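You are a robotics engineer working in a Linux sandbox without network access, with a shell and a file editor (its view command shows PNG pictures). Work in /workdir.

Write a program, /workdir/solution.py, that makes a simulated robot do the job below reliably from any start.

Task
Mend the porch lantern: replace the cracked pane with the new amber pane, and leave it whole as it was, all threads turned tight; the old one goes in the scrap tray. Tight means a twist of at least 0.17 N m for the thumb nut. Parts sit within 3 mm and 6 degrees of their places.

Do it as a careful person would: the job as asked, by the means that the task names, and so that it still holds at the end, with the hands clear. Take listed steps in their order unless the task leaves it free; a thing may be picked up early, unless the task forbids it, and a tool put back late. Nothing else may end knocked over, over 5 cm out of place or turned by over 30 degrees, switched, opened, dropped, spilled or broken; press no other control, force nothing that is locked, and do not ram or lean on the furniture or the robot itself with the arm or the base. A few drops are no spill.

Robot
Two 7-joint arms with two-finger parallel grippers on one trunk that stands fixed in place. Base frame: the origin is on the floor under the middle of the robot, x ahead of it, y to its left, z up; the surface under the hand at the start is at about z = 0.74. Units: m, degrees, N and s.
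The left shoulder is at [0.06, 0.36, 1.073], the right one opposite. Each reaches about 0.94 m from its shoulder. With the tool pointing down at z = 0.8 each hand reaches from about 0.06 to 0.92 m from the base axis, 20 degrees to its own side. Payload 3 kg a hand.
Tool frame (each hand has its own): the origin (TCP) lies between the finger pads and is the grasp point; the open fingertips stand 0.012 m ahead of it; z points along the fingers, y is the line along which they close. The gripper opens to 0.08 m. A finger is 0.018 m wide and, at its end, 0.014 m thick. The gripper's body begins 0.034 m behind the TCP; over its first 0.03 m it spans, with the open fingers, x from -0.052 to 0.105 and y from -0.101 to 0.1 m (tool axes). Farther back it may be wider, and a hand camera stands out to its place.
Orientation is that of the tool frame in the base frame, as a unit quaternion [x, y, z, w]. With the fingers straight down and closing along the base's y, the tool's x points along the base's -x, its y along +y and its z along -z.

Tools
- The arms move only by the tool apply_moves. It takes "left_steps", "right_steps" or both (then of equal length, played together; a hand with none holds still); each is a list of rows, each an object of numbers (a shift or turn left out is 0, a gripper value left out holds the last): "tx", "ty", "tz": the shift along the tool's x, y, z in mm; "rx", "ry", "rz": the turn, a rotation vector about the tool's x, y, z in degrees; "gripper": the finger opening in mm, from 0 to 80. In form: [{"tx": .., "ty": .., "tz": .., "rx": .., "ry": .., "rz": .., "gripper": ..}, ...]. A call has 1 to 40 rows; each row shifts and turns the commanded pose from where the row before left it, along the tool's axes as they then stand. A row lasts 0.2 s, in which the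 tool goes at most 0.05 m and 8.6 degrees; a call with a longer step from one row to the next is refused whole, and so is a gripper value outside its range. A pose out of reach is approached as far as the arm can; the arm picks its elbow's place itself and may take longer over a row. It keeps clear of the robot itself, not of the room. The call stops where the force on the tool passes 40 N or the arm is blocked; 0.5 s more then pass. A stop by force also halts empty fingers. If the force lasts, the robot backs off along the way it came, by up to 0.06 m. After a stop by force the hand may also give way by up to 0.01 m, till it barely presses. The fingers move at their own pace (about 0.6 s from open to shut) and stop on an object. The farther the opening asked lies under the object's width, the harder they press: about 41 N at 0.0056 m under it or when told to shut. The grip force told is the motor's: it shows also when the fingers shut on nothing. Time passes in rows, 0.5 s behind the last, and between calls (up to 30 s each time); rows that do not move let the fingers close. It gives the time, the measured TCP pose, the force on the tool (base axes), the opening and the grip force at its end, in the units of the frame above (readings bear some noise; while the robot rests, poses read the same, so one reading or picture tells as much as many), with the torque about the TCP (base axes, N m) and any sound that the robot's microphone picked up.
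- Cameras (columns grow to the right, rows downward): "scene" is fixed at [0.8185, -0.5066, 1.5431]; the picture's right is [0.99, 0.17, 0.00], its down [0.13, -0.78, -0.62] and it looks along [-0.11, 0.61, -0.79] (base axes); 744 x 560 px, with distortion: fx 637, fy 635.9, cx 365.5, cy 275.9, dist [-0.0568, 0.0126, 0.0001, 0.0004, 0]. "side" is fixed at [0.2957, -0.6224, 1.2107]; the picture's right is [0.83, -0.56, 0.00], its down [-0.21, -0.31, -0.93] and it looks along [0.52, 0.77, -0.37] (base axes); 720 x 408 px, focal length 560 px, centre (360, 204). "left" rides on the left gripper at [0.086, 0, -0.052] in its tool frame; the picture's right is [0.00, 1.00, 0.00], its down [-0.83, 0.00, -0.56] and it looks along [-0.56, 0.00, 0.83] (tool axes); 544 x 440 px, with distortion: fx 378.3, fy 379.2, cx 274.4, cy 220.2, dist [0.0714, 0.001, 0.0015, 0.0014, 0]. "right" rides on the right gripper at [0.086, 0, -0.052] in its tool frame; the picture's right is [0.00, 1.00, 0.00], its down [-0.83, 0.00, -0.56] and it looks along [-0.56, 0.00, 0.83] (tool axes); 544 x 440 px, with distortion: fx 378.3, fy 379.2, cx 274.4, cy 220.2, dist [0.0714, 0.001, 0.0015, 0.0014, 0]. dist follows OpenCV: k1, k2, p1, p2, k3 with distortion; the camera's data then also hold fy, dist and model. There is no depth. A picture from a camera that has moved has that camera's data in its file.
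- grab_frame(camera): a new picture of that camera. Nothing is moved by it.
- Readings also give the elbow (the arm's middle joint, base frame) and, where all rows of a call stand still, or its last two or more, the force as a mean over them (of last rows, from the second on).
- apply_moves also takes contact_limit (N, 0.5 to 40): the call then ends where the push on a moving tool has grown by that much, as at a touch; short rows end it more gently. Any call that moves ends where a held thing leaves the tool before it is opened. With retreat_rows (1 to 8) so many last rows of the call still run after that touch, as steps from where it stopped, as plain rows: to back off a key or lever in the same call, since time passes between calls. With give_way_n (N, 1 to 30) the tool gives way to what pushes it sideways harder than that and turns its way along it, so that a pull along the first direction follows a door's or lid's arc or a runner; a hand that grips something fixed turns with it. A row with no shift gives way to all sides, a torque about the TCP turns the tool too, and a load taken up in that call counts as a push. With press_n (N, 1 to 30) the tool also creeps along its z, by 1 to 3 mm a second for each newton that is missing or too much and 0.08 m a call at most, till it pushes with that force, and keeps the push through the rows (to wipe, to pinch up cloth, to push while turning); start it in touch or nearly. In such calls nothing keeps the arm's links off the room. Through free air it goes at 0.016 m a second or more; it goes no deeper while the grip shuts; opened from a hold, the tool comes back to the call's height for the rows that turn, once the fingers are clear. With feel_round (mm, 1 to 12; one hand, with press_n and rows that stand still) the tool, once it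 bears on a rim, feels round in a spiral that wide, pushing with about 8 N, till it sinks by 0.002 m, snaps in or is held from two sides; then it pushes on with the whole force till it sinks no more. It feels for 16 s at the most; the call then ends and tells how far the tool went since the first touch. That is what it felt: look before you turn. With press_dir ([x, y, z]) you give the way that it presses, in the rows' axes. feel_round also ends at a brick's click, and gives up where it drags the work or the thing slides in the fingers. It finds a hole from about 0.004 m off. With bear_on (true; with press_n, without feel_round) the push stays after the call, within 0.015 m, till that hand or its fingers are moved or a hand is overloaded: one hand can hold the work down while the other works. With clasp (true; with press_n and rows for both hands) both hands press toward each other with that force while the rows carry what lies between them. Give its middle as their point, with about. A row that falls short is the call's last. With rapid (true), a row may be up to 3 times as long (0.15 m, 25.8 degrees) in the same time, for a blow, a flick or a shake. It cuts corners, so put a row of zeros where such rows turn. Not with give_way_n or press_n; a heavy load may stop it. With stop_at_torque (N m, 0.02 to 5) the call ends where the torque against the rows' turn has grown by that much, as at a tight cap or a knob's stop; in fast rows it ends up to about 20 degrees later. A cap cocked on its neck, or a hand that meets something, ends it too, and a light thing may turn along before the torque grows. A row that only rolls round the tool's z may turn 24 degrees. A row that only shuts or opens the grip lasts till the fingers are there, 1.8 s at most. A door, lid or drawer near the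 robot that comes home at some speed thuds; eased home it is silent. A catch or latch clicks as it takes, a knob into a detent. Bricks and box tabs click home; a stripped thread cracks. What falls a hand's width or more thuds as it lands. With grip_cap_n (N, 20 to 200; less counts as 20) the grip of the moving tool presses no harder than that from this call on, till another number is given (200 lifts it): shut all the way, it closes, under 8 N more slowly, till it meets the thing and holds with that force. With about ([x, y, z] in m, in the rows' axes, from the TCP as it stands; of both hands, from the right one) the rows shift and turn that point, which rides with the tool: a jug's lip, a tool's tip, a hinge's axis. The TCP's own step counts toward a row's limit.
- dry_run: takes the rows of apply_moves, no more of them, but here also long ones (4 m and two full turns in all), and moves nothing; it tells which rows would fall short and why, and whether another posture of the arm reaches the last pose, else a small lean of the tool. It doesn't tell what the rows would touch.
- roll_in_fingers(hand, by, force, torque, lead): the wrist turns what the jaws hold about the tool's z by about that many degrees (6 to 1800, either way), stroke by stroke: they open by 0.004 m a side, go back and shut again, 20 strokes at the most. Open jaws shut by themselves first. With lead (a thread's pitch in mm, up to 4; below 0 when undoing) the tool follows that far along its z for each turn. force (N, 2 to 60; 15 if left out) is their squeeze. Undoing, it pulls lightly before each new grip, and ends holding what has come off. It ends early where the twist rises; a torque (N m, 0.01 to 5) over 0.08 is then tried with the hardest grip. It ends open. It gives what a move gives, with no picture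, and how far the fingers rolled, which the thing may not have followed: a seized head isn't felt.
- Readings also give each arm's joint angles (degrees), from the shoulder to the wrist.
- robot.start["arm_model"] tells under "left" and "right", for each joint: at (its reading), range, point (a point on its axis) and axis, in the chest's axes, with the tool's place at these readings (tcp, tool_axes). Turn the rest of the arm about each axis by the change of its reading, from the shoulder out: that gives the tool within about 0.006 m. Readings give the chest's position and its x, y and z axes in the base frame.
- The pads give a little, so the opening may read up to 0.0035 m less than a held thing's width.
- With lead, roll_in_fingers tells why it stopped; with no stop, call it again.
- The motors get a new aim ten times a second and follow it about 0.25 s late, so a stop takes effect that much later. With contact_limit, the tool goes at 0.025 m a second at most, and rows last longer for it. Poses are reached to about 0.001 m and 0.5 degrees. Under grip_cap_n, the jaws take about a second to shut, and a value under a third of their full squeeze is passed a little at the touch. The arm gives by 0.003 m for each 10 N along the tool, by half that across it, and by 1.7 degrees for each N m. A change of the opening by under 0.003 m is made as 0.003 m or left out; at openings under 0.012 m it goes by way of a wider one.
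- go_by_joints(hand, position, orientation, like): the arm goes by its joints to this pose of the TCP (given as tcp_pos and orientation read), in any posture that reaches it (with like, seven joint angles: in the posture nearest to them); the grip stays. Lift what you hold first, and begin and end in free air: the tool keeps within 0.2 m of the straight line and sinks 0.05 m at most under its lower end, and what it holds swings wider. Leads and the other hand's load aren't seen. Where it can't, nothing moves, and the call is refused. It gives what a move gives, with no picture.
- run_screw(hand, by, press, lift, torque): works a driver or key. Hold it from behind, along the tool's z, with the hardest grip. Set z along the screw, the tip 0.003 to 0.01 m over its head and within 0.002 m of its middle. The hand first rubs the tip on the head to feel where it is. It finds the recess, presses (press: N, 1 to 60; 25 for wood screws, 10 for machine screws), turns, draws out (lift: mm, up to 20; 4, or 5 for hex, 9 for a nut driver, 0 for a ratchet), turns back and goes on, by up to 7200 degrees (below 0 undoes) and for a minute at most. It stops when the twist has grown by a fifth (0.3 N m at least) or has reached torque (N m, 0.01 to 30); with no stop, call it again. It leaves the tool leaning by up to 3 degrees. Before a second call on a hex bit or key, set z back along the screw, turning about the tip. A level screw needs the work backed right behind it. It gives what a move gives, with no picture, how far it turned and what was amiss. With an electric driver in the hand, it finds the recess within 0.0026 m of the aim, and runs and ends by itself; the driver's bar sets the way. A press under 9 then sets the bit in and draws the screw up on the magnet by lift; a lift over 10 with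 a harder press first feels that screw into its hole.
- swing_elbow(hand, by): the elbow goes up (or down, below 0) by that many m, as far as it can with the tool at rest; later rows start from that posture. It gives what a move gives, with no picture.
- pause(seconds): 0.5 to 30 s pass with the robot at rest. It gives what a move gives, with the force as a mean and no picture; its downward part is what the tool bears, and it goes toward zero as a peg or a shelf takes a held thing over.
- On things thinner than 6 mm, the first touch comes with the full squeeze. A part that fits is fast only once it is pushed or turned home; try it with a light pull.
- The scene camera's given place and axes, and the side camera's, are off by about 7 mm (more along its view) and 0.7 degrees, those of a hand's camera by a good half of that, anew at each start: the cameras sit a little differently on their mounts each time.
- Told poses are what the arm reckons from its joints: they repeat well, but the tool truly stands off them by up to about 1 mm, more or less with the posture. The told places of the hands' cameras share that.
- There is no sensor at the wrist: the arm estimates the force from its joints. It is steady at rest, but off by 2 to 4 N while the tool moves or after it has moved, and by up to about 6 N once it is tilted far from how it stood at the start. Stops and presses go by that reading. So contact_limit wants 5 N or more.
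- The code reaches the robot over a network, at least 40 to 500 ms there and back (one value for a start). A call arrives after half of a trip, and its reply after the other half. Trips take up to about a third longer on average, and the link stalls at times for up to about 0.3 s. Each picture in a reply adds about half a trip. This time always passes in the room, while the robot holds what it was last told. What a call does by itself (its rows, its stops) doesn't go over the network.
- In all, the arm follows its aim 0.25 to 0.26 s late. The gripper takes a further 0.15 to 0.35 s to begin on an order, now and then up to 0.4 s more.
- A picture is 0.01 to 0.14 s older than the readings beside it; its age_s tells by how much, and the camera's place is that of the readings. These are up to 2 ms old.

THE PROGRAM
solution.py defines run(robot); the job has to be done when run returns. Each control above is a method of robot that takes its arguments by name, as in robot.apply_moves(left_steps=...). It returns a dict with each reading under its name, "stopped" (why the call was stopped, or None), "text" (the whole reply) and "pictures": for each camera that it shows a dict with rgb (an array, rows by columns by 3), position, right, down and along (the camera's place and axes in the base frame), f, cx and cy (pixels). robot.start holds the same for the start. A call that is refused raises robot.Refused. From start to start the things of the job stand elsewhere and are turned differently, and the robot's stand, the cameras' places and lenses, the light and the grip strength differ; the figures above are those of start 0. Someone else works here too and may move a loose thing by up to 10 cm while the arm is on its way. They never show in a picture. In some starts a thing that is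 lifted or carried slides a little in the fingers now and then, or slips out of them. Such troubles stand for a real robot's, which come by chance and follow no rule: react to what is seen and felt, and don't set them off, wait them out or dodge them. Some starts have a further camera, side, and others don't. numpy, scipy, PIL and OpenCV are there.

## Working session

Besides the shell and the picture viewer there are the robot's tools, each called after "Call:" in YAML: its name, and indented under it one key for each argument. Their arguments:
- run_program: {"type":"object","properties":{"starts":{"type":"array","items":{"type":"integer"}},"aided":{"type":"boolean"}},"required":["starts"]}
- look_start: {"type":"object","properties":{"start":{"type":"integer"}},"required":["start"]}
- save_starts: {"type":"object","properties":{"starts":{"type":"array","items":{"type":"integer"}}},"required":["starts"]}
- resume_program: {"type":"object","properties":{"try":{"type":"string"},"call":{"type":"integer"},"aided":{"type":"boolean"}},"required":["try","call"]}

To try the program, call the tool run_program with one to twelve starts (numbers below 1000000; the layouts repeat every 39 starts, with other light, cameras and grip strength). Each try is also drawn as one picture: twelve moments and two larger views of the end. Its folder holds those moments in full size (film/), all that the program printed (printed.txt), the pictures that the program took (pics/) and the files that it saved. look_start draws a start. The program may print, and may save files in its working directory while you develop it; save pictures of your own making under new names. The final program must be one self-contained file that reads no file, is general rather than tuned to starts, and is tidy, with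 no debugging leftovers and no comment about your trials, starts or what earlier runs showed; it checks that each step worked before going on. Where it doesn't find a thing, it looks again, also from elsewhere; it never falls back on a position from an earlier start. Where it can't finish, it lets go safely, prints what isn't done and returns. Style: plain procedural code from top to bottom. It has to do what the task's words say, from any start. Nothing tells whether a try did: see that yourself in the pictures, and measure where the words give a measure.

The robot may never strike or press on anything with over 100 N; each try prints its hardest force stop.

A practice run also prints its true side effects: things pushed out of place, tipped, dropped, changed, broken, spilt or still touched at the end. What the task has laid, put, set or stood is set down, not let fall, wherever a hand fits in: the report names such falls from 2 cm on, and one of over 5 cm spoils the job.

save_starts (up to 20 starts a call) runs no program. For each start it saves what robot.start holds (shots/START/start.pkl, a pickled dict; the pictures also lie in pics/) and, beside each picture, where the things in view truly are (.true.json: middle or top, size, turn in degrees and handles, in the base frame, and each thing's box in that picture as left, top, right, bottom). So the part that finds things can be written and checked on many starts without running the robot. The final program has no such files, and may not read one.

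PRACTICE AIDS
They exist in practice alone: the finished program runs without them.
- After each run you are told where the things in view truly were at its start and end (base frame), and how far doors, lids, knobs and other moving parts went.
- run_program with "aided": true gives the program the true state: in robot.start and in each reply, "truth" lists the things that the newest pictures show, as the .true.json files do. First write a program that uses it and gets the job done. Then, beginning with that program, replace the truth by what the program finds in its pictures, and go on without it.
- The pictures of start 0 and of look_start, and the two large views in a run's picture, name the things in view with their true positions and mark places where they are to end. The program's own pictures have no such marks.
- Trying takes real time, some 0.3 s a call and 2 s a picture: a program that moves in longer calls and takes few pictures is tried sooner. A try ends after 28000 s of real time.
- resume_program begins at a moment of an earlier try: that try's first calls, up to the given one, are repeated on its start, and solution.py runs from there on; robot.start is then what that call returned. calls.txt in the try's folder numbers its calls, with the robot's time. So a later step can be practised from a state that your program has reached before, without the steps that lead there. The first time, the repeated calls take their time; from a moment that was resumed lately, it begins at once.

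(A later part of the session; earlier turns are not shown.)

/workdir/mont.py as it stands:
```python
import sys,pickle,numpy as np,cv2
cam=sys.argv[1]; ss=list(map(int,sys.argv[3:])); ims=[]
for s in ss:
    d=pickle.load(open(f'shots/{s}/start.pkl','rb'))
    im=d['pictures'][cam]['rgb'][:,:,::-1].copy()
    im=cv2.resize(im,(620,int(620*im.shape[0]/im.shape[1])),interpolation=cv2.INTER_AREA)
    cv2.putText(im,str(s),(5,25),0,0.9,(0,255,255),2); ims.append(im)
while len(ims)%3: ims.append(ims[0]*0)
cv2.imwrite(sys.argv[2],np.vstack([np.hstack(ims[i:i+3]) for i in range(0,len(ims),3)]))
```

View /workdir/v/m1.png

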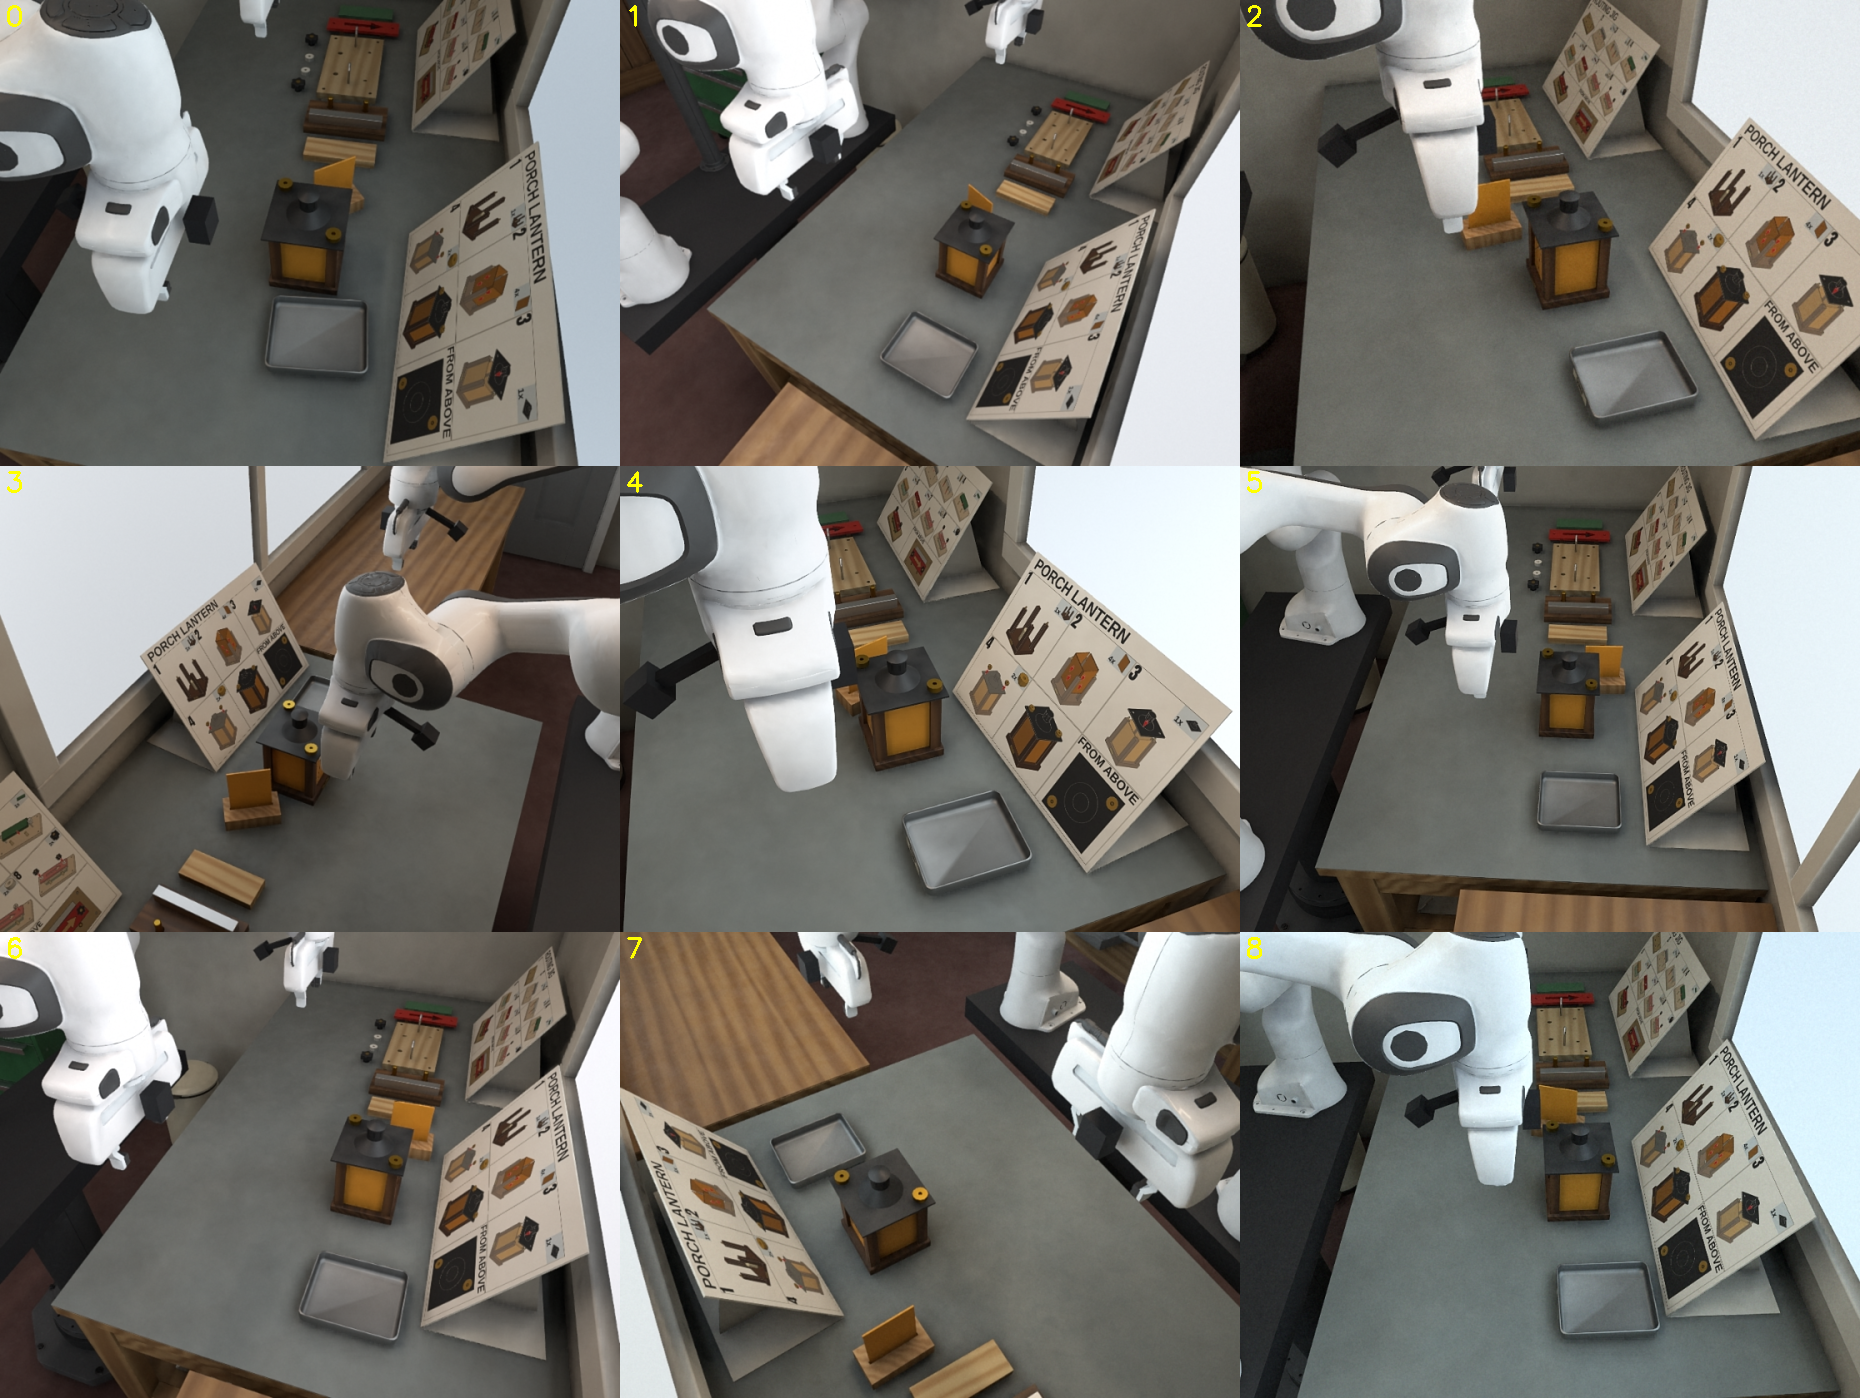

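```bash
cd /workdir; cat > summ.py <<'E'
import json,glob,pickle,numpy as np
seen=set()
for s in range(39):
    th={}
    for f in glob.glob(f'shots/{s}/pics/*.true.json'):
        for t in json.load(open(f))['things']:
            if 'centre' in t: th[(t['name'],tuple(t['centre']))]=t
    o=f'{s:2d} '
    for nm in ('lantern roof','cracked pane','amber pane','scrap tray','lantern leaflet','pine blank'):
        for k,t in th.items():
            if k[0]==nm and (nm!='amber pane' or t['tilt']>0):
                o+=f"{nm.split()[-1][:4]} {t['centre'][0]:.3f},{t['centre'][1]:.3f},{t['yaw']:.0f} | "
    print(o)
    for k,t in th.items():
        if k[0] not in seen: seen.add(k[0]); print('      NEW',t)
E
python3 summ.py | cut -c1-220
```

```text
 0 roof 0.728,0.045,-90 | pane 0.682,0.045,-90 | pane 0.752,0.181,36 | tray 0.768,-0.101,95 | blan 0.748,0.333,0 | 
      NEW {'name': 'amber pane', 'centre': [0.752, 0.181, 0.807], 'size': [0.083, 0.003, 0.119], 'yaw': 36.0, 'tilt': 3, 'foot_top_z': [0.748, 0.867], 'box': [71, 182, 178, 305]}
      NEW {'name': 'lantern roof', 'centre': [0.728, 0.045, 0.905], 'size': [0.128, 0.128, 0.054], 'yaw': -90.0, 'tilt': 0, 'foot_top_z': [0.878, 0.932], 'box': [-3, 245, 39, 324]}
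      NEW {'name': 'thumb nut', 'centre': [0.682, 0.091, 0.889], 'size': [0.024, 0.024, 0.014], 'yaw': -90.0, 'tilt': 0, 'foot_top_z': [0.882, 0.896]}
      NEW {'name': 'cracked pane', 'centre': [0.682, 0.045, 0.817], 'size': [0.083, 0.003, 0.119], 'yaw': -90.0, 'tilt': 0, 'foot_top_z': [0.758, 0.877], 'box': [-2, 145, 19, 160]}
      NEW {'name': 'aluminum fence', 'centre': [0.748, 0.417, 0.766], 'size': [0.16, 0.02, 0.035], 'yaw': 0.0, 'tilt': 0, 'foot_top_z': [0.749, 0.784], 'box': [351, 133, 396, 274]}
      NEW {'name': 'pine blank', 'centre': [0.748, 0.333, 0.749], 'size': [0.15, 0.056, 0.019], 'yaw': 0.0, 'tilt': 0, 'foot_top_z': [0.74, 0.759], 'box': [263, 131, 320, 257]}
      NEW {'name': 'stop peg', 'centre': [0.708, 0.468, 0.767], 'size': [0.012, 0.012, 0.04], 'yaw': -90.0, 'tilt': 0, 'foot_top_z': [0.747, 0.787], 'box': [417, 163, 440, 188]}
      NEW {'name': 'scrap tray', 'centre': [0.768, -0.101, 0.752], 'size': [0.13, 0.16, 0.025], 'yaw': 95.0, 'tilt': 0, 'foot_top_z': [0.74, 0.765]}
      NEW {'name': 'pane stand', 'centre': [0.75, 0.183, 0.755], 'size': [0.11, 0.06, 0.03], 'yaw': 36.0, 'tilt': 0, 'foot_top_z': [0.74, 0.77], 'box': [88, 145, 210, 255]}
      NEW {'name': 'peg holder', 'centre': [0.748, 0.44, 0.75], 'size': [0.094, 0.18, 0.02], 'yaw': -90.0, 'tilt': 0, 'foot_top_z': [0.74, 0.76], 'box': [336, 114, 457, 268]}
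      NEW {'name': 'star knob', 'centre': [0.62, 0.545, 0.752], 'size': [0.036, 0.032, 0.024], 'yaw': 90.0, 'tilt': 0, 'foot_top_z': [0.74, 0.764], 'box': [512, 52, 555, 97]}
 1 roof 0.678,0.045,-90 | pane 0.632,0.045,-90 | pane 0.634,0.169,-22 | tray 0.708,-0.190,-90 | blan 0.698,0.333,0 | 
 2 roof 0.778,-0.055,-90 | pane 0.732,-0.055,-90 | pane 0.672,0.105,5 | tray 0.808,-0.290,-90 | 
 3 roof 0.678,0.045,-90 | pane 0.632,0.045,-90 | pane 0.722,0.175,35 | tray 0.708,-0.190,-90 | blan 0.698,0.333,0 | 
      NEW {'name': 'lantern frame', 'centre': [0.678, 0.045, 0.815], 'size': [0.12, 0.12, 0.151], 'yaw': -90.0, 'tilt': 0, 'foot_top_z': [0.74, 0.891], 'box': [13, 177, 192, 328]}
 4 roof 0.728,0.045,-90 | pane 0.682,0.045,-90 | pane 0.705,0.167,18 | blan 0.748,0.333,0 | 
 5 roof 0.678,0.045,-90 | pane 0.632,0.045,-90 | pane 0.755,0.154,2 | tray 0.708,-0.190,-90 | 
 6 roof 0.778,0.095,-90 | pane 0.732,0.095,-90 | pane 0.831,0.262,2 | tray 0.808,-0.140,-90 | blan 0.798,0.383,0 | 
 7 roof 0.678,0.045,-90 | pane 0.632,0.045,-90 | pane 0.766,0.242,3 | tray 0.708,-0.190,-90 | leaf 0.917,-0.053,-86 | blan 0.698,0.333,0 | 
      NEW {'name': 'lantern leaflet', 'centre': [0.917, -0.053, 0.873], 'size': [0.42, 0.193, 0.265], 'yaw': -86.0, 'tilt': 0, 'foot_top_z': [0.74, 1.005], 'box': [-8, 267, 199, 451]}
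 8 roof 0.678,-0.005,-90 | pane 0.632,-0.005,-90 | pane 0.652,0.191,-16 | tray 0.708,-0.240,-90 | blan 0.698,0.283,0 | 
 9 roof 0.678,0.045,-90 | pane 0.632,0.045,-90 | pane 0.727,0.180,26 | tray 0.708,-0.190,-90 | blan 0.698,0.333,0 | 
10 roof 0.778,0.095,-90 | pane 0.732,0.095,-90 | pane 0.828,0.260,1 | tray 0.808,-0.140,-90 | 
11 roof 0.678,0.045,-90 | pane 0.632,0.045,-90 | pane 0.801,0.171,-28 | blan 0.698,0.333,0 | 
12 roof 0.728,-0.055,-90 | pane 0.682,-0.055,-90 | pane 0.712,0.105,-2 | tray 0.758,-0.290,-90 | blan 0.748,0.233,0 | 
13 roof 0.728,0.045,-90 | pane 0.682,0.045,-90 | pane 0.676,0.179,-28 | tray 0.758,-0.190,-90 | 
14 roof 0.678,0.045,-90 | pane 0.632,0.045,-90 | pane 0.754,0.196,10 | tray 0.708,-0.190,-90 | blan 0.698,0.333,0 | 
15 roof 0.678,0.045,-90 | pane 0.632,0.045,-90 | pane 0.677,0.212,-2 | tray 0.708,-0.190,-90 | blan 0.698,0.333,0 | 
16 roof 0.678,0.045,-90 | pane 0.632,0.045,-90 | pane 0.594,0.219,4 | tray 0.708,-0.190,-90 | blan 0.698,0.333,0 | 
17 roof 0.678,0.145,-90 | pane 0.632,0.145,-90 | pane 0.793,0.333,-4 | blan 0.698,0.433,0 | 
18 roof 0.678,0.095,-90 | pane 0.632,0.095,-90 | pane 0.775,0.282,-29 | tray 0.708,-0.140,-90 | leaf 0.924,-0.072,-92 | 
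19 roof 0.678,0.145,-90 | pane 0.632,0.145,-90 | pane 0.695,0.287,-14 | tray 0.708,-0.090,-90 | 
20 roof 0.678,-0.005,-90 | pane 0.632,-0.005,-90 | pane 0.594,0.190,7 | tray 0.708,-0.240,-90 | blan 0.698,0.283,0 | 
21 roof 0.728,0.095,-90 | pane 0.682,0.095,-90 | pane 0.781,0.274,23 | blan 0.748,0.383,0 | 
22 roof 0.678,0.095,-90 | pane 0.632,0.095,-90 | pane 0.663,0.271,-32 | blan 0.698,0.383,0 | 
23 roof 0.678,-0.005,-90 | pane 0.632,-0.005,-90 | pane 0.725,0.192,-15 | tray 0.708,-0.240,-90 | blan 0.698,0.283,0 | 
24 roof 0.678,-0.055,-90 | pane 0.632,-0.055,-90 | pane 0.793,0.115,23 | blan 0.698,0.233,0 | 
25 roof 0.678,0.045,-90 | pane 0.632,0.045,-90 | pane 0.587,0.176,33 | tray 0.708,-0.190,-90 | blan 0.698,0.333,0 | 
26 roof 0.678,-0.005,-90 | pane 0.632,-0.005,-90 | pane 0.711,0.171,23 | tray 0.708,-0.240,-90 | blan 0.698,0.283,0 | 
27 roof 0.728,-0.055,-90 | pane 0.682,-0.055,-90 | pane 0.710,0.124,-14 | blan 0.748,0.233,0 | 
28 roof 0.678,0.095,-90 | pane 0.632,0.095,-90 | pane 0.606,0.276,-26 | tray 0.708,-0.140,-90 | blan 0.698,0.383,0 | 
29 roof 0.728,0.095,-90 | pane 0.682,0.095,-90 | pane 0.689,0.236,6 | tray 0.758,-0.140,-90 | blan 0.748,0.383,0 | 
30 roof 0.728,0.095,-90 | pane 0.682,0.095,-90 | pane 0.785,0.245,36 | tray 0.758,-0.140,-90 | blan 0.748,0.383,0 | 
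31 roof 0.728,0.045,-90 | pane 0.682,0.045,-90 | pane 0.627,0.170,-24 | tray 0.758,-0.190,-90 | 
32 roof 0.678,0.145,-90 | pane 0.632,0.145,-90 | pane 0.699,0.286,-31 | tray 0.708,-0.090,-90 | leaf 0.933,0.001,-87 | 
33 roof 0.678,-0.005,-90 | pane 0.632,-0.005,-90 | pane 0.801,0.109,5 | blan 0.698,0.283,0 | 
34 roof 0.678,0.045,-90 | pane 0.632,0.045,-90 | pane 0.766,0.199,-31 | tray 0.708,-0.190,-90 | leaf 0.925,-0.112,-88 | blan 0.698,0.333,0 | 
35 roof 0.678,0.045,-90 | pane 0.632,0.045,-90 | pane 0.809,0.222,13 | tray 0.708,-0.190,-90 | blan 0.698,0.333,0 | 
36 roof 0.728,-0.005,-90 | pane 0.682,-0.005,-90 | pane 0.731,0.168,5 | blan 0.748,0.283,0 | 
37 roof 0.678,0.045,-90 | pane 0.632,0.045,-90 | pane 0.728,0.198,19 | blan 0.698,0.333,0 | 
38 roof 0.728,-0.005,-90 | pane 0.682,-0.005,-90 | pane 0.832,0.153,16 | tray 0.758,-0.240,-90 | blan 0.748,0.283,0 | 
```

```bash
cd /workdir; python3 mont.py right v/m2.png 0 1 2 3 4 5 6 7 8
```

```text
(no output)
```

View /workdir/v/m2.png

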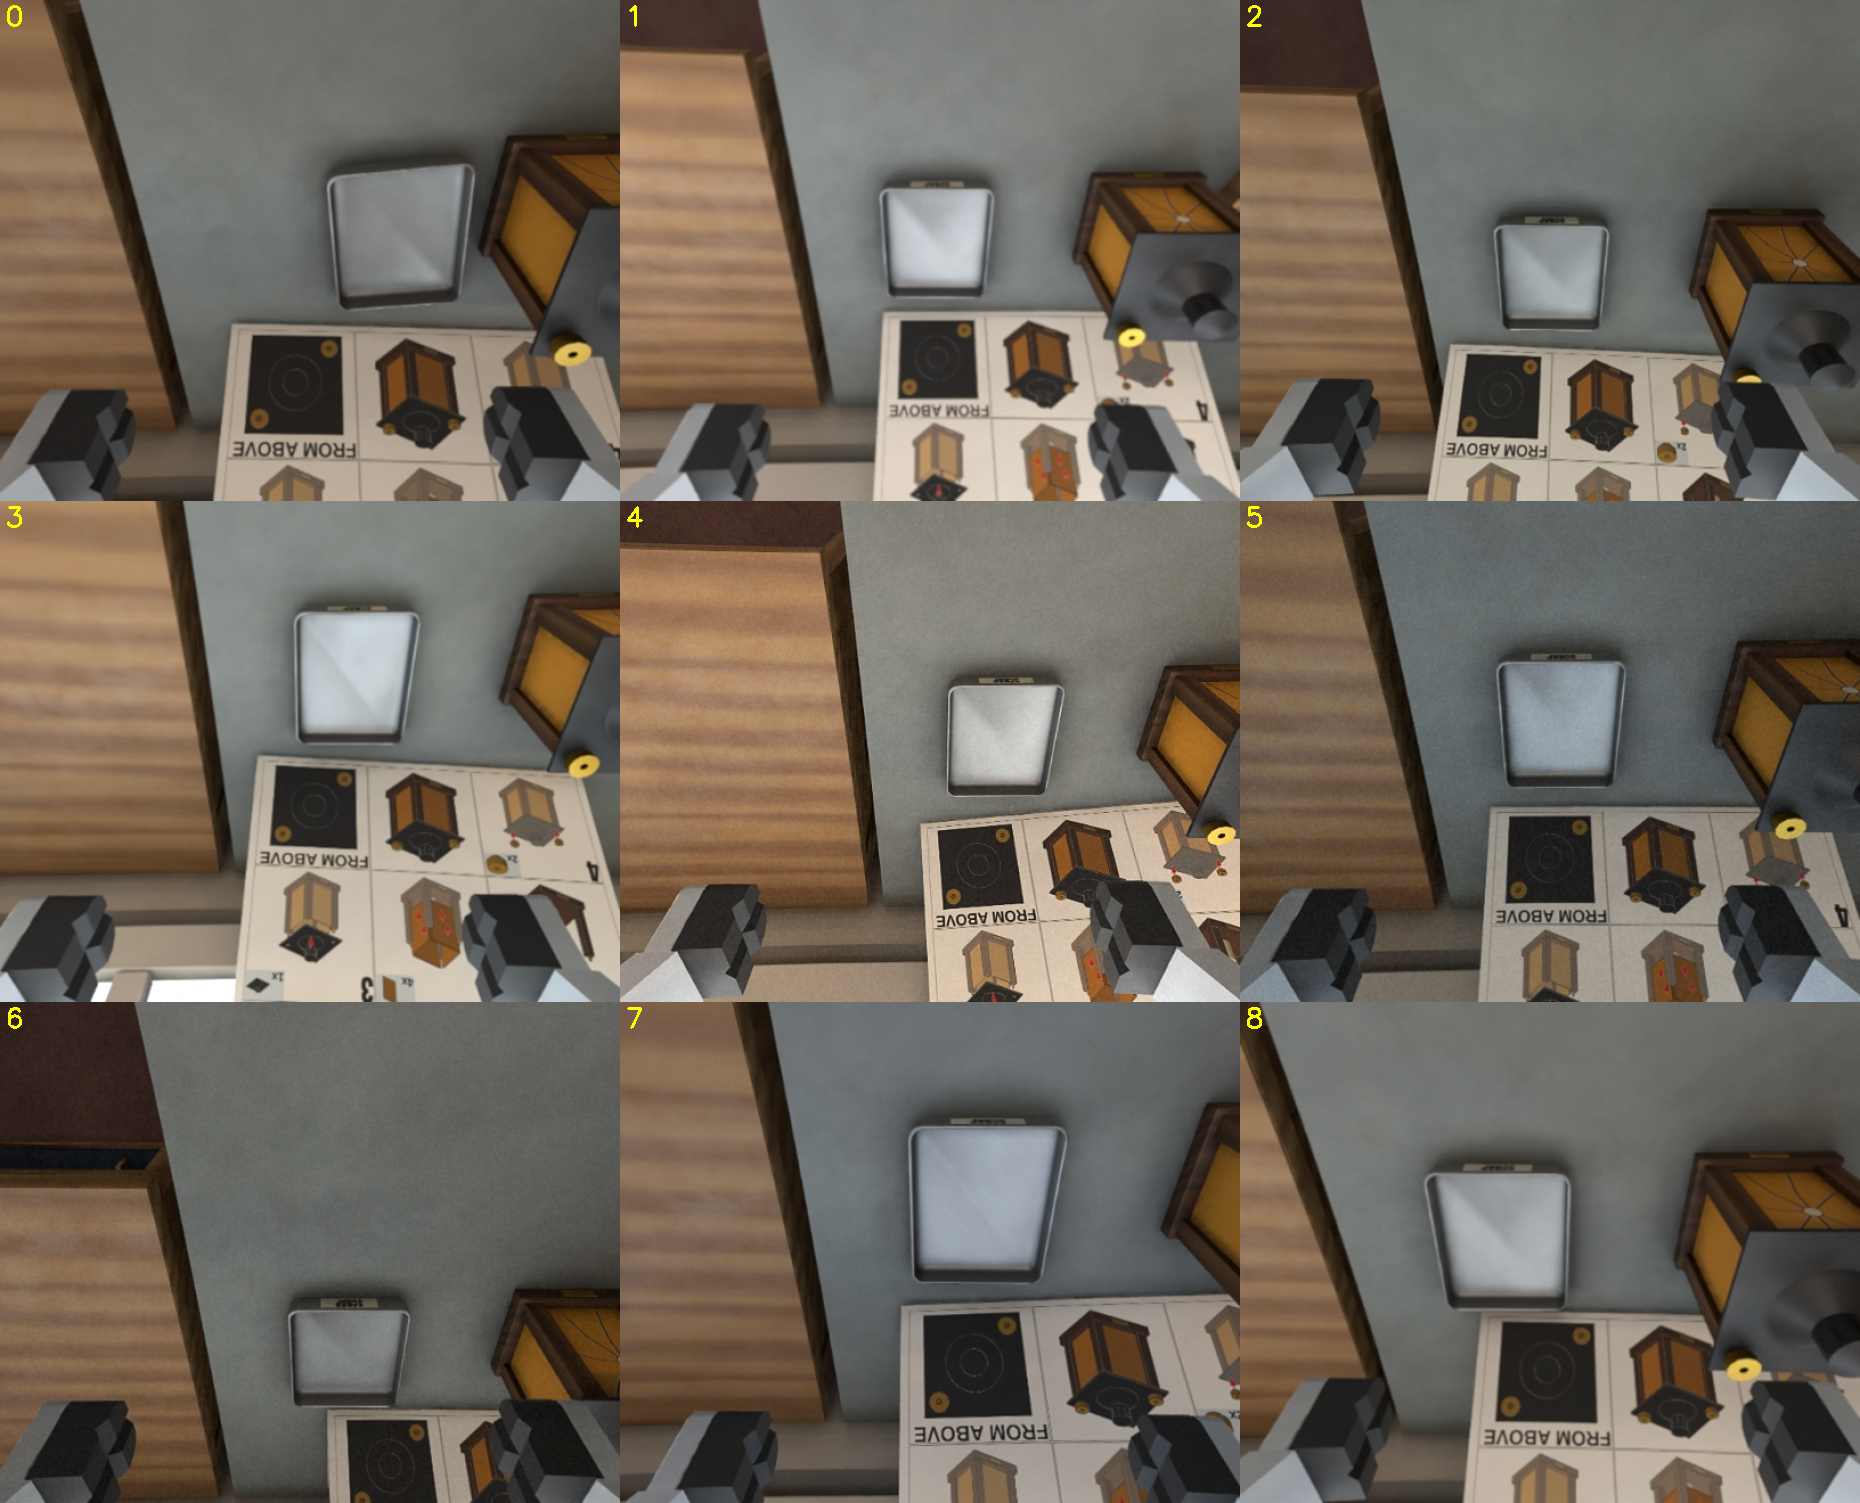

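```bash
cd /workdir; mkdir -p dev; cat > dev/base.py <<'E'
import numpy as np, cv2, pickle, time
from scipy.spatial.transform import Rotation as Rot
S={}
def down(yaw=0.0):
    return Rot.from_euler('z',yaw,degrees=True).as_matrix()@np.diag([-1.,1,-1])
def pose(h):
    r=S['r']; return np.array(r[h+'_tcp_pos'],float), Rot.from_quat(r[h+'_orientation']).as_matrix()
def note(r,show=False):
    S['r']=r
    if show: print(r['text'])
    elif r.get('stopped'): print('STOPPED',r['stopped'])
    return r
def rows_to(p0,R0,p1,R1,step=0.04,turn=8.0):
    rv=Rot.from_matrix(R0.T@R1).as_rotvec()
    n=max(1,int(np.ceil(max(np.linalg.norm(p1-p0)/step,np.degrees(np.linalg.norm(rv))/turn))))
    out=[];R=R0
    for i in range(n):
        t=R.T@(p1-p0)/n*1000; r=np.degrees(rv)/n
        out.append(dict(tx=t[0],ty=t[1],tz=t[2],rx=r[0],ry=r[1],rz=r[2]))
        R=R@Rot.from_rotvec(rv/n).as_matrix()
    return [{k:float(v) for k,v in o.items()} for o in out]
def move(h,p,R=None,step=0.04,turn=8.0,grip=None,show=False,**kw):
    p0,R0=pose(h); R=R0 if R is None else R
    rows=rows_to(p0,R0,np.array(p,float),R,step,turn)
    if grip is not None: rows[0]['gripper']=grip
    for i in range(0,len(rows),40):
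        r=note(S['robot'].apply_moves(**{h+'_steps':rows[i:i+40]},**kw),show)
        if r['stopped']: break
    q,Q=pose(h)
    print(f"move {h} t={r['clock']} to {np.round(p,4)} err mm {np.round((q-p)*1000,1)} deg {np.round(np.degrees(Rot.from_matrix(Q@R.T).as_rotvec()),1)} F {r[h+'_wrist_force']} w {r[h+'_gripper_width']} pics {list(r.get('pictures',{}))}")
    return r
def grip(h,w,show=False,**kw):
    r=note(S['robot'].apply_moves(**{h+'_steps':[dict(gripper=w)]},**kw),show)
    print(f"grip {h} {w}: w {r[h+'_gripper_width']} gf {r[h+'_grasp_force']} F {r[h+'_wrist_force']} T {r[h+'_ft_torque']} p {r[h+'_tcp_pos']}")
    return r
def snap(c,name):
    r=S['robot'].grab_frame(camera=c)
    pickle.dump({k:v for k,v in r.items()},open(f'{name}.pkl','wb'))
    return r
def truth(r,name):
    return [t for t in r.get('truth',[]) if t['name']==name and 'centre' in t]
E
cat > dev/e1.py <<'E'
def run(robot):
    S['robot']=robot; S['r']=robot.start
    import os; print(os.getcwd(), os.listdir('.'))
    print(type(robot.start['truth']), str(robot.start['truth'])[:600])
    L=np.array([0.678,0.045,0])
    move('right',[0.55,-0.25,1.15],down(0),show=True)
    move('left',[0.62,0.045,1.05],down(0))
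    r=snap('left','a1'); print(r['text']); print(r.keys())
    move('left',[0.66,0.045,0.97],down(0))
    snap('left','a2')
    move('left',[0.632,0.091,0.94],down(0))
    snap('left','a3')
    move('left',[0.632,0.091,0.891],down(0),grip=40)
    snap('left','a4')
    r=note(robot.roll_in_fingers(hand='left',by=-360,lead=-1.0),True)
    print(r.keys())
    r=snap('left','a5'); print(truth(r,'thumb nut'))
    r=note(robot.roll_in_fingers(hand='left',by=-360,lead=-1.0),True)
    r=snap('left','a6'); print(truth(r,'thumb nut'))
E
cat dev/base.py dev/e1.py > solution.py
```

```text
(no output)
```

Call:
run_program:
  starts: [1]
  aided: true

```text
start 1: the program ran to its end; ended at 113 s after 13 calls; force stops 1, the hardest at 40 N; side effects: lantern frame was pushed out of place; picture: runs/003_start1/film.png
truly, at the start (base frame, m): amber pane middle [0.634, 0.169, 0.807], turned -22.0 degrees; amber pane middle [0.678, -0.001, 0.817], turned 0.0 degrees; amber pane middle [0.724, 0.045, 0.817], turned 90.0 degrees; amber pane middle [0.678, 0.091, 0.817], turned -180.0 degrees; lantern roof middle [0.678, 0.045, 0.905], turned -90.0 degrees; thumb nut middle [0.632, 0.091, 0.889], turned -90.0 degrees; thumb nut middle [0.724, -0.001, 0.889], turned -90.0 degrees; cracked pane middle [0.632, 0.045, 0.817], turned -90.0 degrees; scrap tray top [0.708, -0.19, 0.744], turned -90.0 degrees; aluminum fence middle [0.698, 0.417, 0.766], turned 0.0 degrees; pine blank middle [0.698, 0.333, 0.749], turned 0.0 degrees; stop peg middle [0.658, 0.468, 0.767], turned -90.0 degrees; pane stand middle [0.635, 0.172, 0.755], turned -22.0 degrees; peg holder middle [0.698, 0.44, 0.75], turned -90.0 degrees; stop peg middle [0.738, 0.468, 0.767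], turned -90.0 degrees; scrap tray middle [0.708, -0.19, 0.752], turned -90.0 degrees
truly, at the end (base frame, m): amber pane middle [0.576, 0.198, 0.807], turned -23.0 degrees; amber pane middle [0.731, 0.119, 0.817], turned 79.0 degrees; amber pane middle [0.64, 0.137, 0.817], turned -101.0 degrees; lantern roof middle [0.686, 0.129, 0.905], turned -11.0 degrees; thumb nut middle [0.632, 0.092, 0.891], turned -57.0 degrees; thumb nut middle [0.739, 0.165, 0.889], turned -11.0 degrees; cracked pane middle [0.677, 0.083, 0.817], turned -11.0 degrees; scrap tray top [0.708, -0.19, 0.744], turned -90.0 degrees; lantern frame middle [0.685, 0.129, 0.815], turned -11.0 degrees; pane stand middle [0.577, 0.202, 0.755], turned -23.0 degrees; pine blank middle [0.698, 0.333, 0.749], turned 0.0 degrees; lantern leaflet middle [0.923, -0.052, 0.873], turned -89.0 degrees; scrap tray middle [0.708, -0.19, 0.752], turned -90.0 degrees; aluminum fence middle [0.698, 0.417, 0.766], turned 0.0 degrees; peg holder middle [0.698, 0.44, 0.75], turned -90.0 degrees; stop peg middle [0.658, 0.468, 0.767], turned -90.0 degrees
 45.6, -10.3]
left_elbow: [0.2529, 0.265, 1.319]
right_tcp_pos: [0.55, -0.2501, 1.1499]
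right_orientation: [0.001, 1.0, 0.0, -0.002]
right_wrist_force: [2.2, -0.4, -1.7]
right_mean force: [2.11, -0.44, -1.7]
right_ft_torque: [0.17, 0.32, -0.01]
right_gripper_width: 0.0799
right_grasp_force: 0.0
right_joint angles: [7.8, -10.4, 4.5, 118.6, 0.9, 72.0, 12.0]
right_elbow: [0.0829, -0.3499, 1.399]
chest position: [0.0001, 0.0, 1.073]
chest axes: [[1.0, 0.0, 0.0], [0.0, 1.0, 0.0], [0.0, 0.0, 1.0]]
stops so far: 1, the hardest at 40 N
fingers rolled: -360.0
strokes: 7
dict_keys(['stopped', 'text', 'clock', 'left_tcp_pos', 'left_orientation', 'left_wrist_force', 'left_mean force', 'left_ft_torque', 'left_gripper_width', 'left_grasp_force', 'left_joint angles', 'left_elbow', 'right_tcp_pos', 'right_orientation', 'right_wrist_force', 'right_mean force', 'right_ft_torque', 'right_gripper_width', 'right_grasp_force', 'right_joint angles', 'right_elbow', 'chest position', 'chest axes', 'stops so far', 'fingers rolled', 'strokes', 'truth', 'pictures'])
[{'name': 'thumb nut', 'centre': [0.632, 0.091, 0.89], 'size': [0.024, 0.024, 0.014], 'yaw': -57.0, 'tilt': 0, 'foot_top_z': [0.883, 0.897]}, {'name': 'thumb nut', 'centre': [0.739, 0.165, 0.889], 'size': [0.024, 0.024, 0.014], 'yaw': -10.0, 'tilt': 0, 'foot_top_z': [0.882, 0.896]}]
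clock: 112.7
left_tcp_pos: [0.633, 0.0911, 0.9005]
left_orientation: [0.29, 0.957, -0.005, -0.004]
left_wrist_force: [-1.6, 0.7, -2.2]
left_mean force: [-1.86, 0.72, -2.23]
left_ft_torque: [-0.1, -0.16, -0.13]
left_gripper_width: 0.0347
left_grasp_force: 0.1
left_joint angles: [27.4, 26.5, -2.6, 108.1, 2.6, 45.7, -10.4]
left_elbow: [0.2521, 0.2642, 1.319]
right_tcp_pos: [0.55, -0.2501, 1.15]
right_orientation: [0.001, 1.0, 0.0, -0.002]
right_wrist_force: [0.8, -0.3, -1.3]
right_mean force: [0.87, -0.36, -1.34]
right_ft_torque: [0.14, 0.17, -0.03]
right_gripper_width: 0.0799
right_grasp_force: 0.1
right_joint angles: [7.8, -10.4, 4.5, 118.6, 0.9, 72.0, 12.0]
right_elbow: [0.0829, -0.3499, 1.399]
chest position: [0.0001, 0.0, 1.073]
chest axes: [[1.0, 0.0, 0.0], [0.0, 1.0, 0.0], [0.0, 0.0, 1.0]]
stops so far: 1, the hardest at 40 N
fingers rolled: -360.0
strokes: 4
[{'name': 'thumb nut', 'centre': [0.632, 0.092, 0.891], 'size': [0.024, 0.024, 0.014], 'yaw': -57.0, 'tilt': 0, 'foot_top_z': [0.884, 0.898]}, {'name': 'thumb nut', 'centre': [0.739, 0.165, 0.889], 'size': [0.024, 0.024, 0.014], 'yaw': -11.0, 'tilt': 0, 'foot_top_z': [0.882, 0.896]}]
```

```bash
cd /workdir; ls -R runs/003_start1 | head -60; cat runs/003_start1/calls.txt | cut -c1-200; grep -v -E '^(right_|chest|left_elbow)' runs/003_start1/printed.txt | cut -c1-300 | head -80
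```

```text
runs/003_start1:
a1.pkl
a2.pkl
a3.pkl
a4.pkl
a5.pkl
a6.pkl
calls.txt
film
film.png
pics
printed.txt
solution.py

runs/003_start1/film:
00_0s.png
01_0s.png
02_6s.png
03_6s.png
04_6s.png
05_75s.png
06_75s.png
07_113s.png
08_113s.png
09_113s.png
10_113s.png
11_113s.png

runs/003_start1/pics:
000_left.json
000_left.png
000_right.json
000_right.png
000_scene.json
000_scene.png
000_side.json
000_side.png
003_left.json
003_left.png
006_left.json
006_left.png
008_left.json
008_left.png
010_left.json
010_left.png
013_left.json
013_left.png
016_left.json
016_left.png
1 1.1 s apply_moves
2 3.6 s apply_moves
3 3.9 s grab_frame
4 5.7 s apply_moves
5 6.0 s grab_frame
6 7.5 s apply_moves
7 7.8 s grab_frame
8 9.4 s apply_moves
9 9.8 s grab_frame
10 75.2 s roll_in_fingers
11 75.5 s grab_frame
12 112.7 s roll_in_fingers
13 113.0 s grab_frame
/workdir/runs/003_start1 ['.link', 'solution.py', 'printed.txt', 'pics']
<class 'list'> [{'name': 'amber pane', 'centre': [0.634, 0.169, 0.807], 'size': [0.083, 0.003, 0.119], 'yaw': -22.0, 'tilt': 3, 'foot_top_z': [0.748, 0.867]}, {'name': 'amber pane', 'centre': [0.678, -0.001, 0.817], 'size': [0.083, 0.003, 0.119], 'yaw': 0.0, 'tilt': 0, 'foot_top_z': [0.758, 0.877]},
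clock: 1.1
left_tcp_pos: [0.5964, 0.3234, 1.1453]
left_orientation: [-0.001, 1.0, 0.0, 0.0]
left_wrist_force: [-0.5, 0.9, -0.4]
left_ft_torque: [-0.1, -0.06, -0.08]
left_gripper_width: 0.0799
left_grasp_force: 0.1
left_joint angles: [3.6, -4.1, 0.2, 112.4, 0.0, 71.7, 3.9]
right joints allow a turn about the tool's z of: [110.0, -220.0]
move right t=1.1 to [ 0.55 -0.25  1.15] err mm [-0.3 -0.2  0.3] deg [0.1 0.2 0. ] F [0.6, -0.3, -1.1] w 0.0799 pics []
move left t=3.6 to [0.62  0.045 1.05 ] err mm [-0.3 -0.2  0.4] deg [0.1 0.  0.1] F [-3.1, 0.5, -1.5] w 0.0799 pics []
taken
dict_keys(['stopped', 'text', 'taken', 'truth', 'pictures'])
move left t=5.7 to [0.66  0.045 0.97 ] err mm [ 0.3 -0.1 -0.1] deg [0. 0. 0.] F [-2.1, 0.8, -0.8] w 0.0799 pics []
move left t=7.5 to [0.632 0.091 0.94 ] err mm [-0.2  0.  -0.2] deg [-0.1 -0.1  0.1] F [-2.4, 0.4, -1.6] w 0.0799 pics []
STOPPED stopped in row 2 (left hand): the force on the tool passed its limit at 40 N (the readings are from after the stop); the commanded pose is now the measured one
move left t=9.4 to [0.632 0.091 0.891] err mm [-0.1 -0.4  3.1] deg [ 0.   0.1 -0.3] F [-3.2, 0.7, 2.1] w 0.0399 pics []
clock: 75.2
left_tcp_pos: [0.6321, 0.0908, 0.8991]
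left_orientation: [0.292, 0.956, -0.004, -0.004]
left_wrist_force: [-2.4, 1.1, -2.2]
left_mean force: [-2.29, 1.0, -2.24]
left_ft_torque: [-0.09, -0.22, 0.07]
left_gripper_width: 0.037
left_grasp_force: 0.0
left_joint angles: [27.1, 26.6, -2.1, 108.3, 2.1, 45.6, -10.3]
stops so far: 1, the hardest at 40 N
fingers rolled: -360.0
strokes: 7
dict_keys(['stopped', 'text', 'clock', 'left_tcp_pos', 'left_orientation', 'left_wrist_force', 'left_mean force', 'left_ft_torque', 'left_gripper_width', 'left_grasp_force', 'left_joint angles', 'left_elbow', 'right_tcp_pos', 'right_orientation', 'right_wrist_force', 'right_mean force', 'right_ft_to
[{'name': 'thumb nut', 'centre': [0.632, 0.091, 0.89], 'size': [0.024, 0.024, 0.014], 'yaw': -57.0, 'tilt': 0, 'foot_top_z': [0.883, 0.897]}, {'name': 'thumb nut', 'centre': [0.739, 0.165, 0.889], 'size': [0.024, 0.024, 0.014], 'yaw': -10.0, 'tilt': 0, 'foot_top_z': [0.882, 0.896]}]
clock: 112.7
left_tcp_pos: [0.633, 0.0911, 0.9005]
left_orientation: [0.29, 0.957, -0.005, -0.004]
left_wrist_force: [-1.6, 0.7, -2.2]
left_mean force: [-1.86, 0.72, -2.23]
left_ft_torque: [-0.1, -0.16, -0.13]
left_gripper_width: 0.0347
left_grasp_force: 0.1
left_joint angles: [27.4, 26.5, -2.6, 108.1, 2.6, 45.7, -10.4]
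stops so far: 1, the hardest at 40 N
fingers rolled: -360.0
strokes: 4
[{'name': 'thumb nut', 'centre': [0.632, 0.092, 0.891], 'size': [0.024, 0.024, 0.014], 'yaw': -57.0, 'tilt': 0, 'foot_top_z': [0.884, 0.898]}, {'name': 'thumb nut', 'centre': [0.739, 0.165, 0.889], 'size': [0.024, 0.024, 0.014], 'yaw': -11.0, 'tilt': 0, 'foot_top_z': [0.882, 0.896]}]
```

View /workdir/runs/003_start1/film.png

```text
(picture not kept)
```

```bash
cd /workdir; cat > dev/tile.py <<'E'
import sys,cv2,numpy as np
out=sys.argv[1]; n=int(sys.argv[2]); sc=float(sys.argv[3]); ims=[]
for f in sys.argv[4:]:
    im=cv2.imread(f); im=cv2.resize(im,(int(544*sc),int(440*sc)),interpolation=cv2.INTER_CUBIC if sc>1 else cv2.INTER_AREA)
    cv2.putText(im,f.split('/')[-1][:-4],(5,18),0,0.55,(0,255,255),1); ims.append(im)
while len(ims)%n: ims.append(ims[0]*0)
cv2.imwrite(out,np.vstack([np.hstack(ims[i:i+n]) for i in range(0,len(ims),n)]))
E
python3 dev/tile.py v/t.png 2 1.4 runs/003_start1/pics/{003,006,008,010}_left.png
```

```text
(no output)
```

View /workdir/v/t.png

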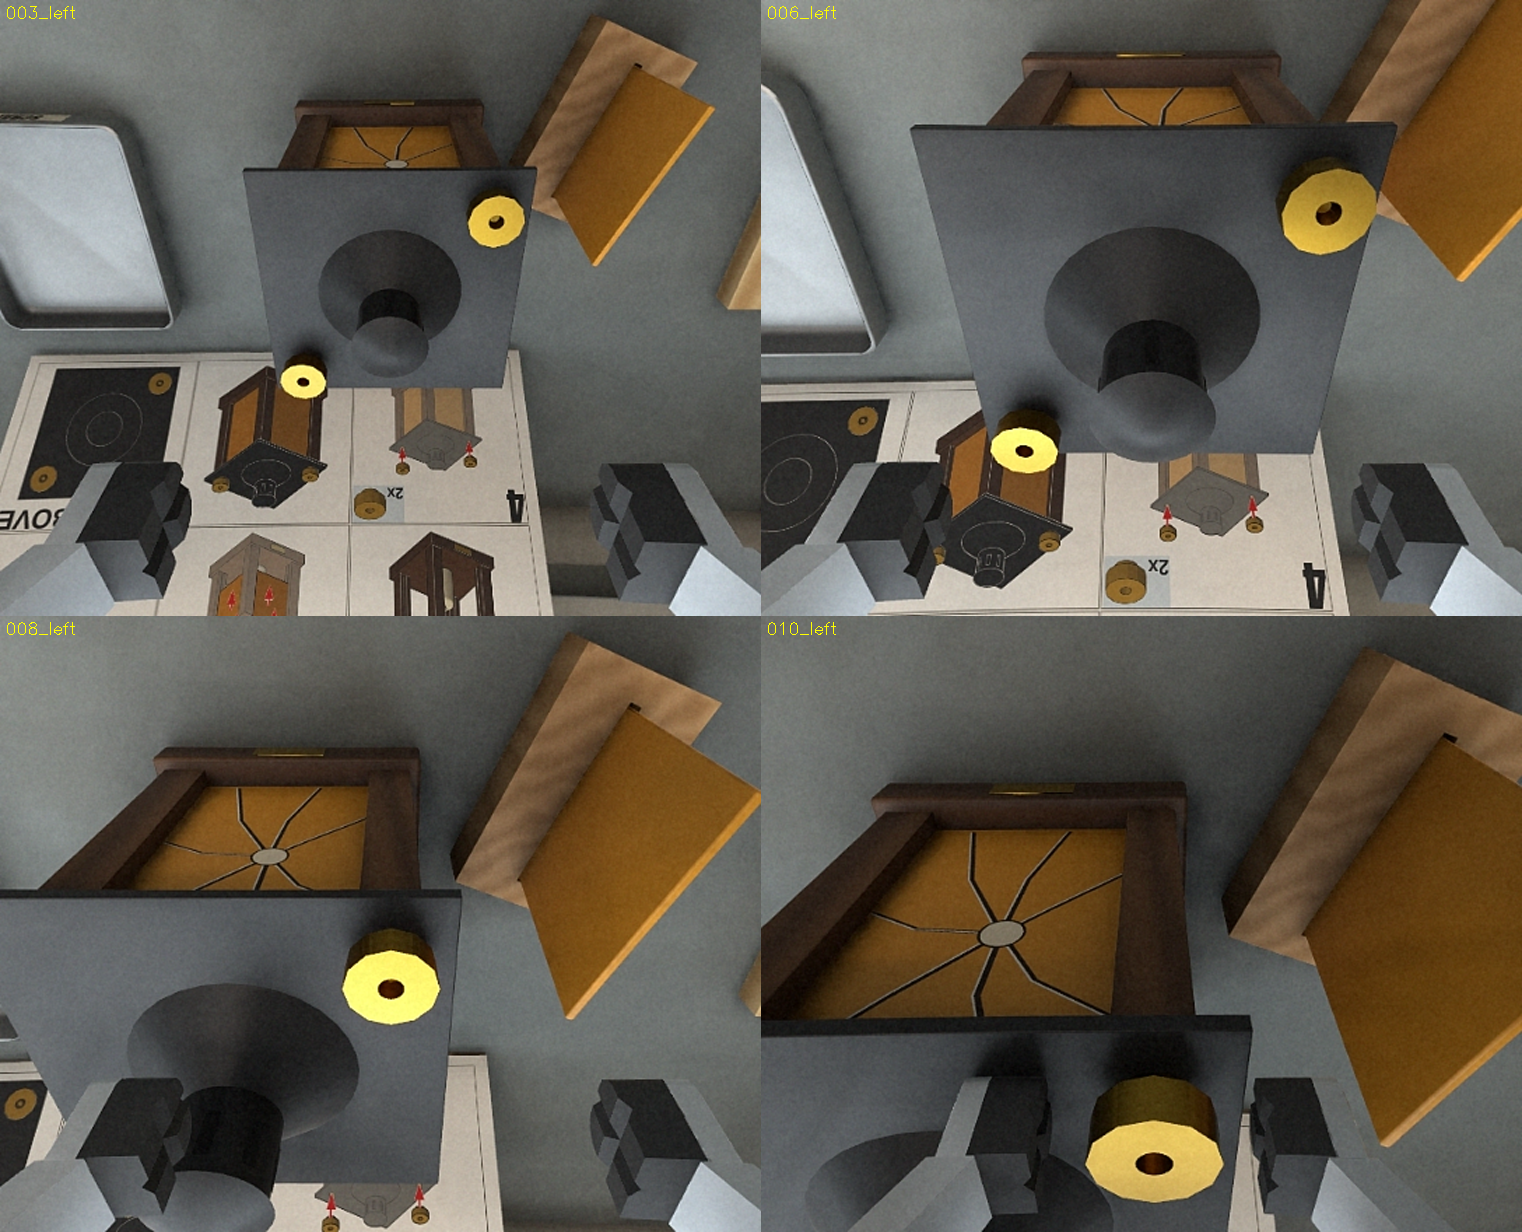

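```bash
cd /workdir; ls -l --time-style=full-iso runs/003_start1 runs/003_start1/pics | awk '{print $7,$9}' | sort | grep -v json; grep -n -i -E "allow|roll|stroke|why|sound" runs/003_start1/printed.txt | cut -c1-200
```

```text
 
 
 
 
 
00:00:00.000000000 000_left.png
00:00:00.000000000 000_right.png
00:00:00.000000000 000_scene.png
00:00:00.000000000 000_side.png
00:00:00.000000000 003_left.png
00:00:00.000000000 006_left.png
00:00:00.000000000 008_left.png
00:00:00.000000000 010_left.png
00:00:00.000000000 013_left.png
00:00:00.000000000 016_left.png
00:00:00.000000000 calls.txt
00:00:00.000000000 film.png
00:00:32.328537820 a5.pkl
00:00:56.787966971 pics
00:00:56.802154715 a6.pkl
00:00:56.802154715 printed.txt
00:01:03.269330763 film
23:59:33.222524853 solution.py
23:59:35.487179527 a1.pkl
23:59:36.506421528 a2.pkl
23:59:37.237252075 a3.pkl
23:59:38.867400560 a4.pkl
20:right joints allow a turn about the tool's z of: [110.0, -220.0]
53:fingers rolled: -360.0
54:strokes: 7
55:dict_keys(['stopped', 'text', 'clock', 'left_tcp_pos', 'left_orientation', 'left_wrist_force', 'left_mean force', 'left_ft_torque', 'left_gripper_width', 'left_grasp_force', 'left_joint angles', 'l
79:fingers rolled: -360.0
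80:strokes: 4
```

```bash
cd /workdir; cat > dev/e2.py <<'E'
def st(h,tag=''):
    r=S['r']; p,R=pose(h)
    print(tag,'t',r['clock'],'p',r[h+'_tcp_pos'],'yaw',round(np.degrees(np.arctan2(-R[1,0],-R[0,0])),1),'F',r[h+'_wrist_force'],'T',r[h+'_ft_torque'],'w',r[h+'_gripper_width'],r[h+'_grasp_force'],'j7',r[h+'_joint angles'][6],r['stopped'],r.get('sound'))
def tr(c,*names):
    r=S['robot'].grab_frame(camera=c)
    print('   ',[(t['name'],t['centre'],t['yaw'],t['tilt']) for n in names for t in truth(r,n)])
def run(robot):
    S['robot']=robot; S['r']=robot.start
    h='left'
    move('right',[0.5,-0.35,1.15],down(0))
    move(h,[0.632,0.091,0.96],down(-60),grip=36)
    move(h,[0.632,0.091,0.8995],down(-60),step=0.02)
    grip(h,0)
    r=note(robot.apply_moves(left_steps=[{}]*4,press_n=15),True)
    for i in range(10):
        note(robot.apply_moves(left_steps=[dict(rz=-1.5)]*2,press_n=15)); st(h,'brk')
        if i%3==0: tr('left','thumb nut','lantern roof')
    grip(h,34)
    move(h,[0.632,0.091,0.899],down(-70),step=0.02)
    for k in range(12):
        grip(h,0)
        r=note(robot.apply_moves(left_steps=[dict(rz=-24)]*12)); st(h,'stroke%d'%k)
        tr('left','thumb nut','lantern roof')
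        grip(h,34)
        r=note(robot.apply_moves(left_steps=[dict(rz=24)]*12+[dict(tz=-0.8)])); st(h,'back')
E
cat dev/base.py dev/e2.py > solution.py
```

```text
(no output)
```

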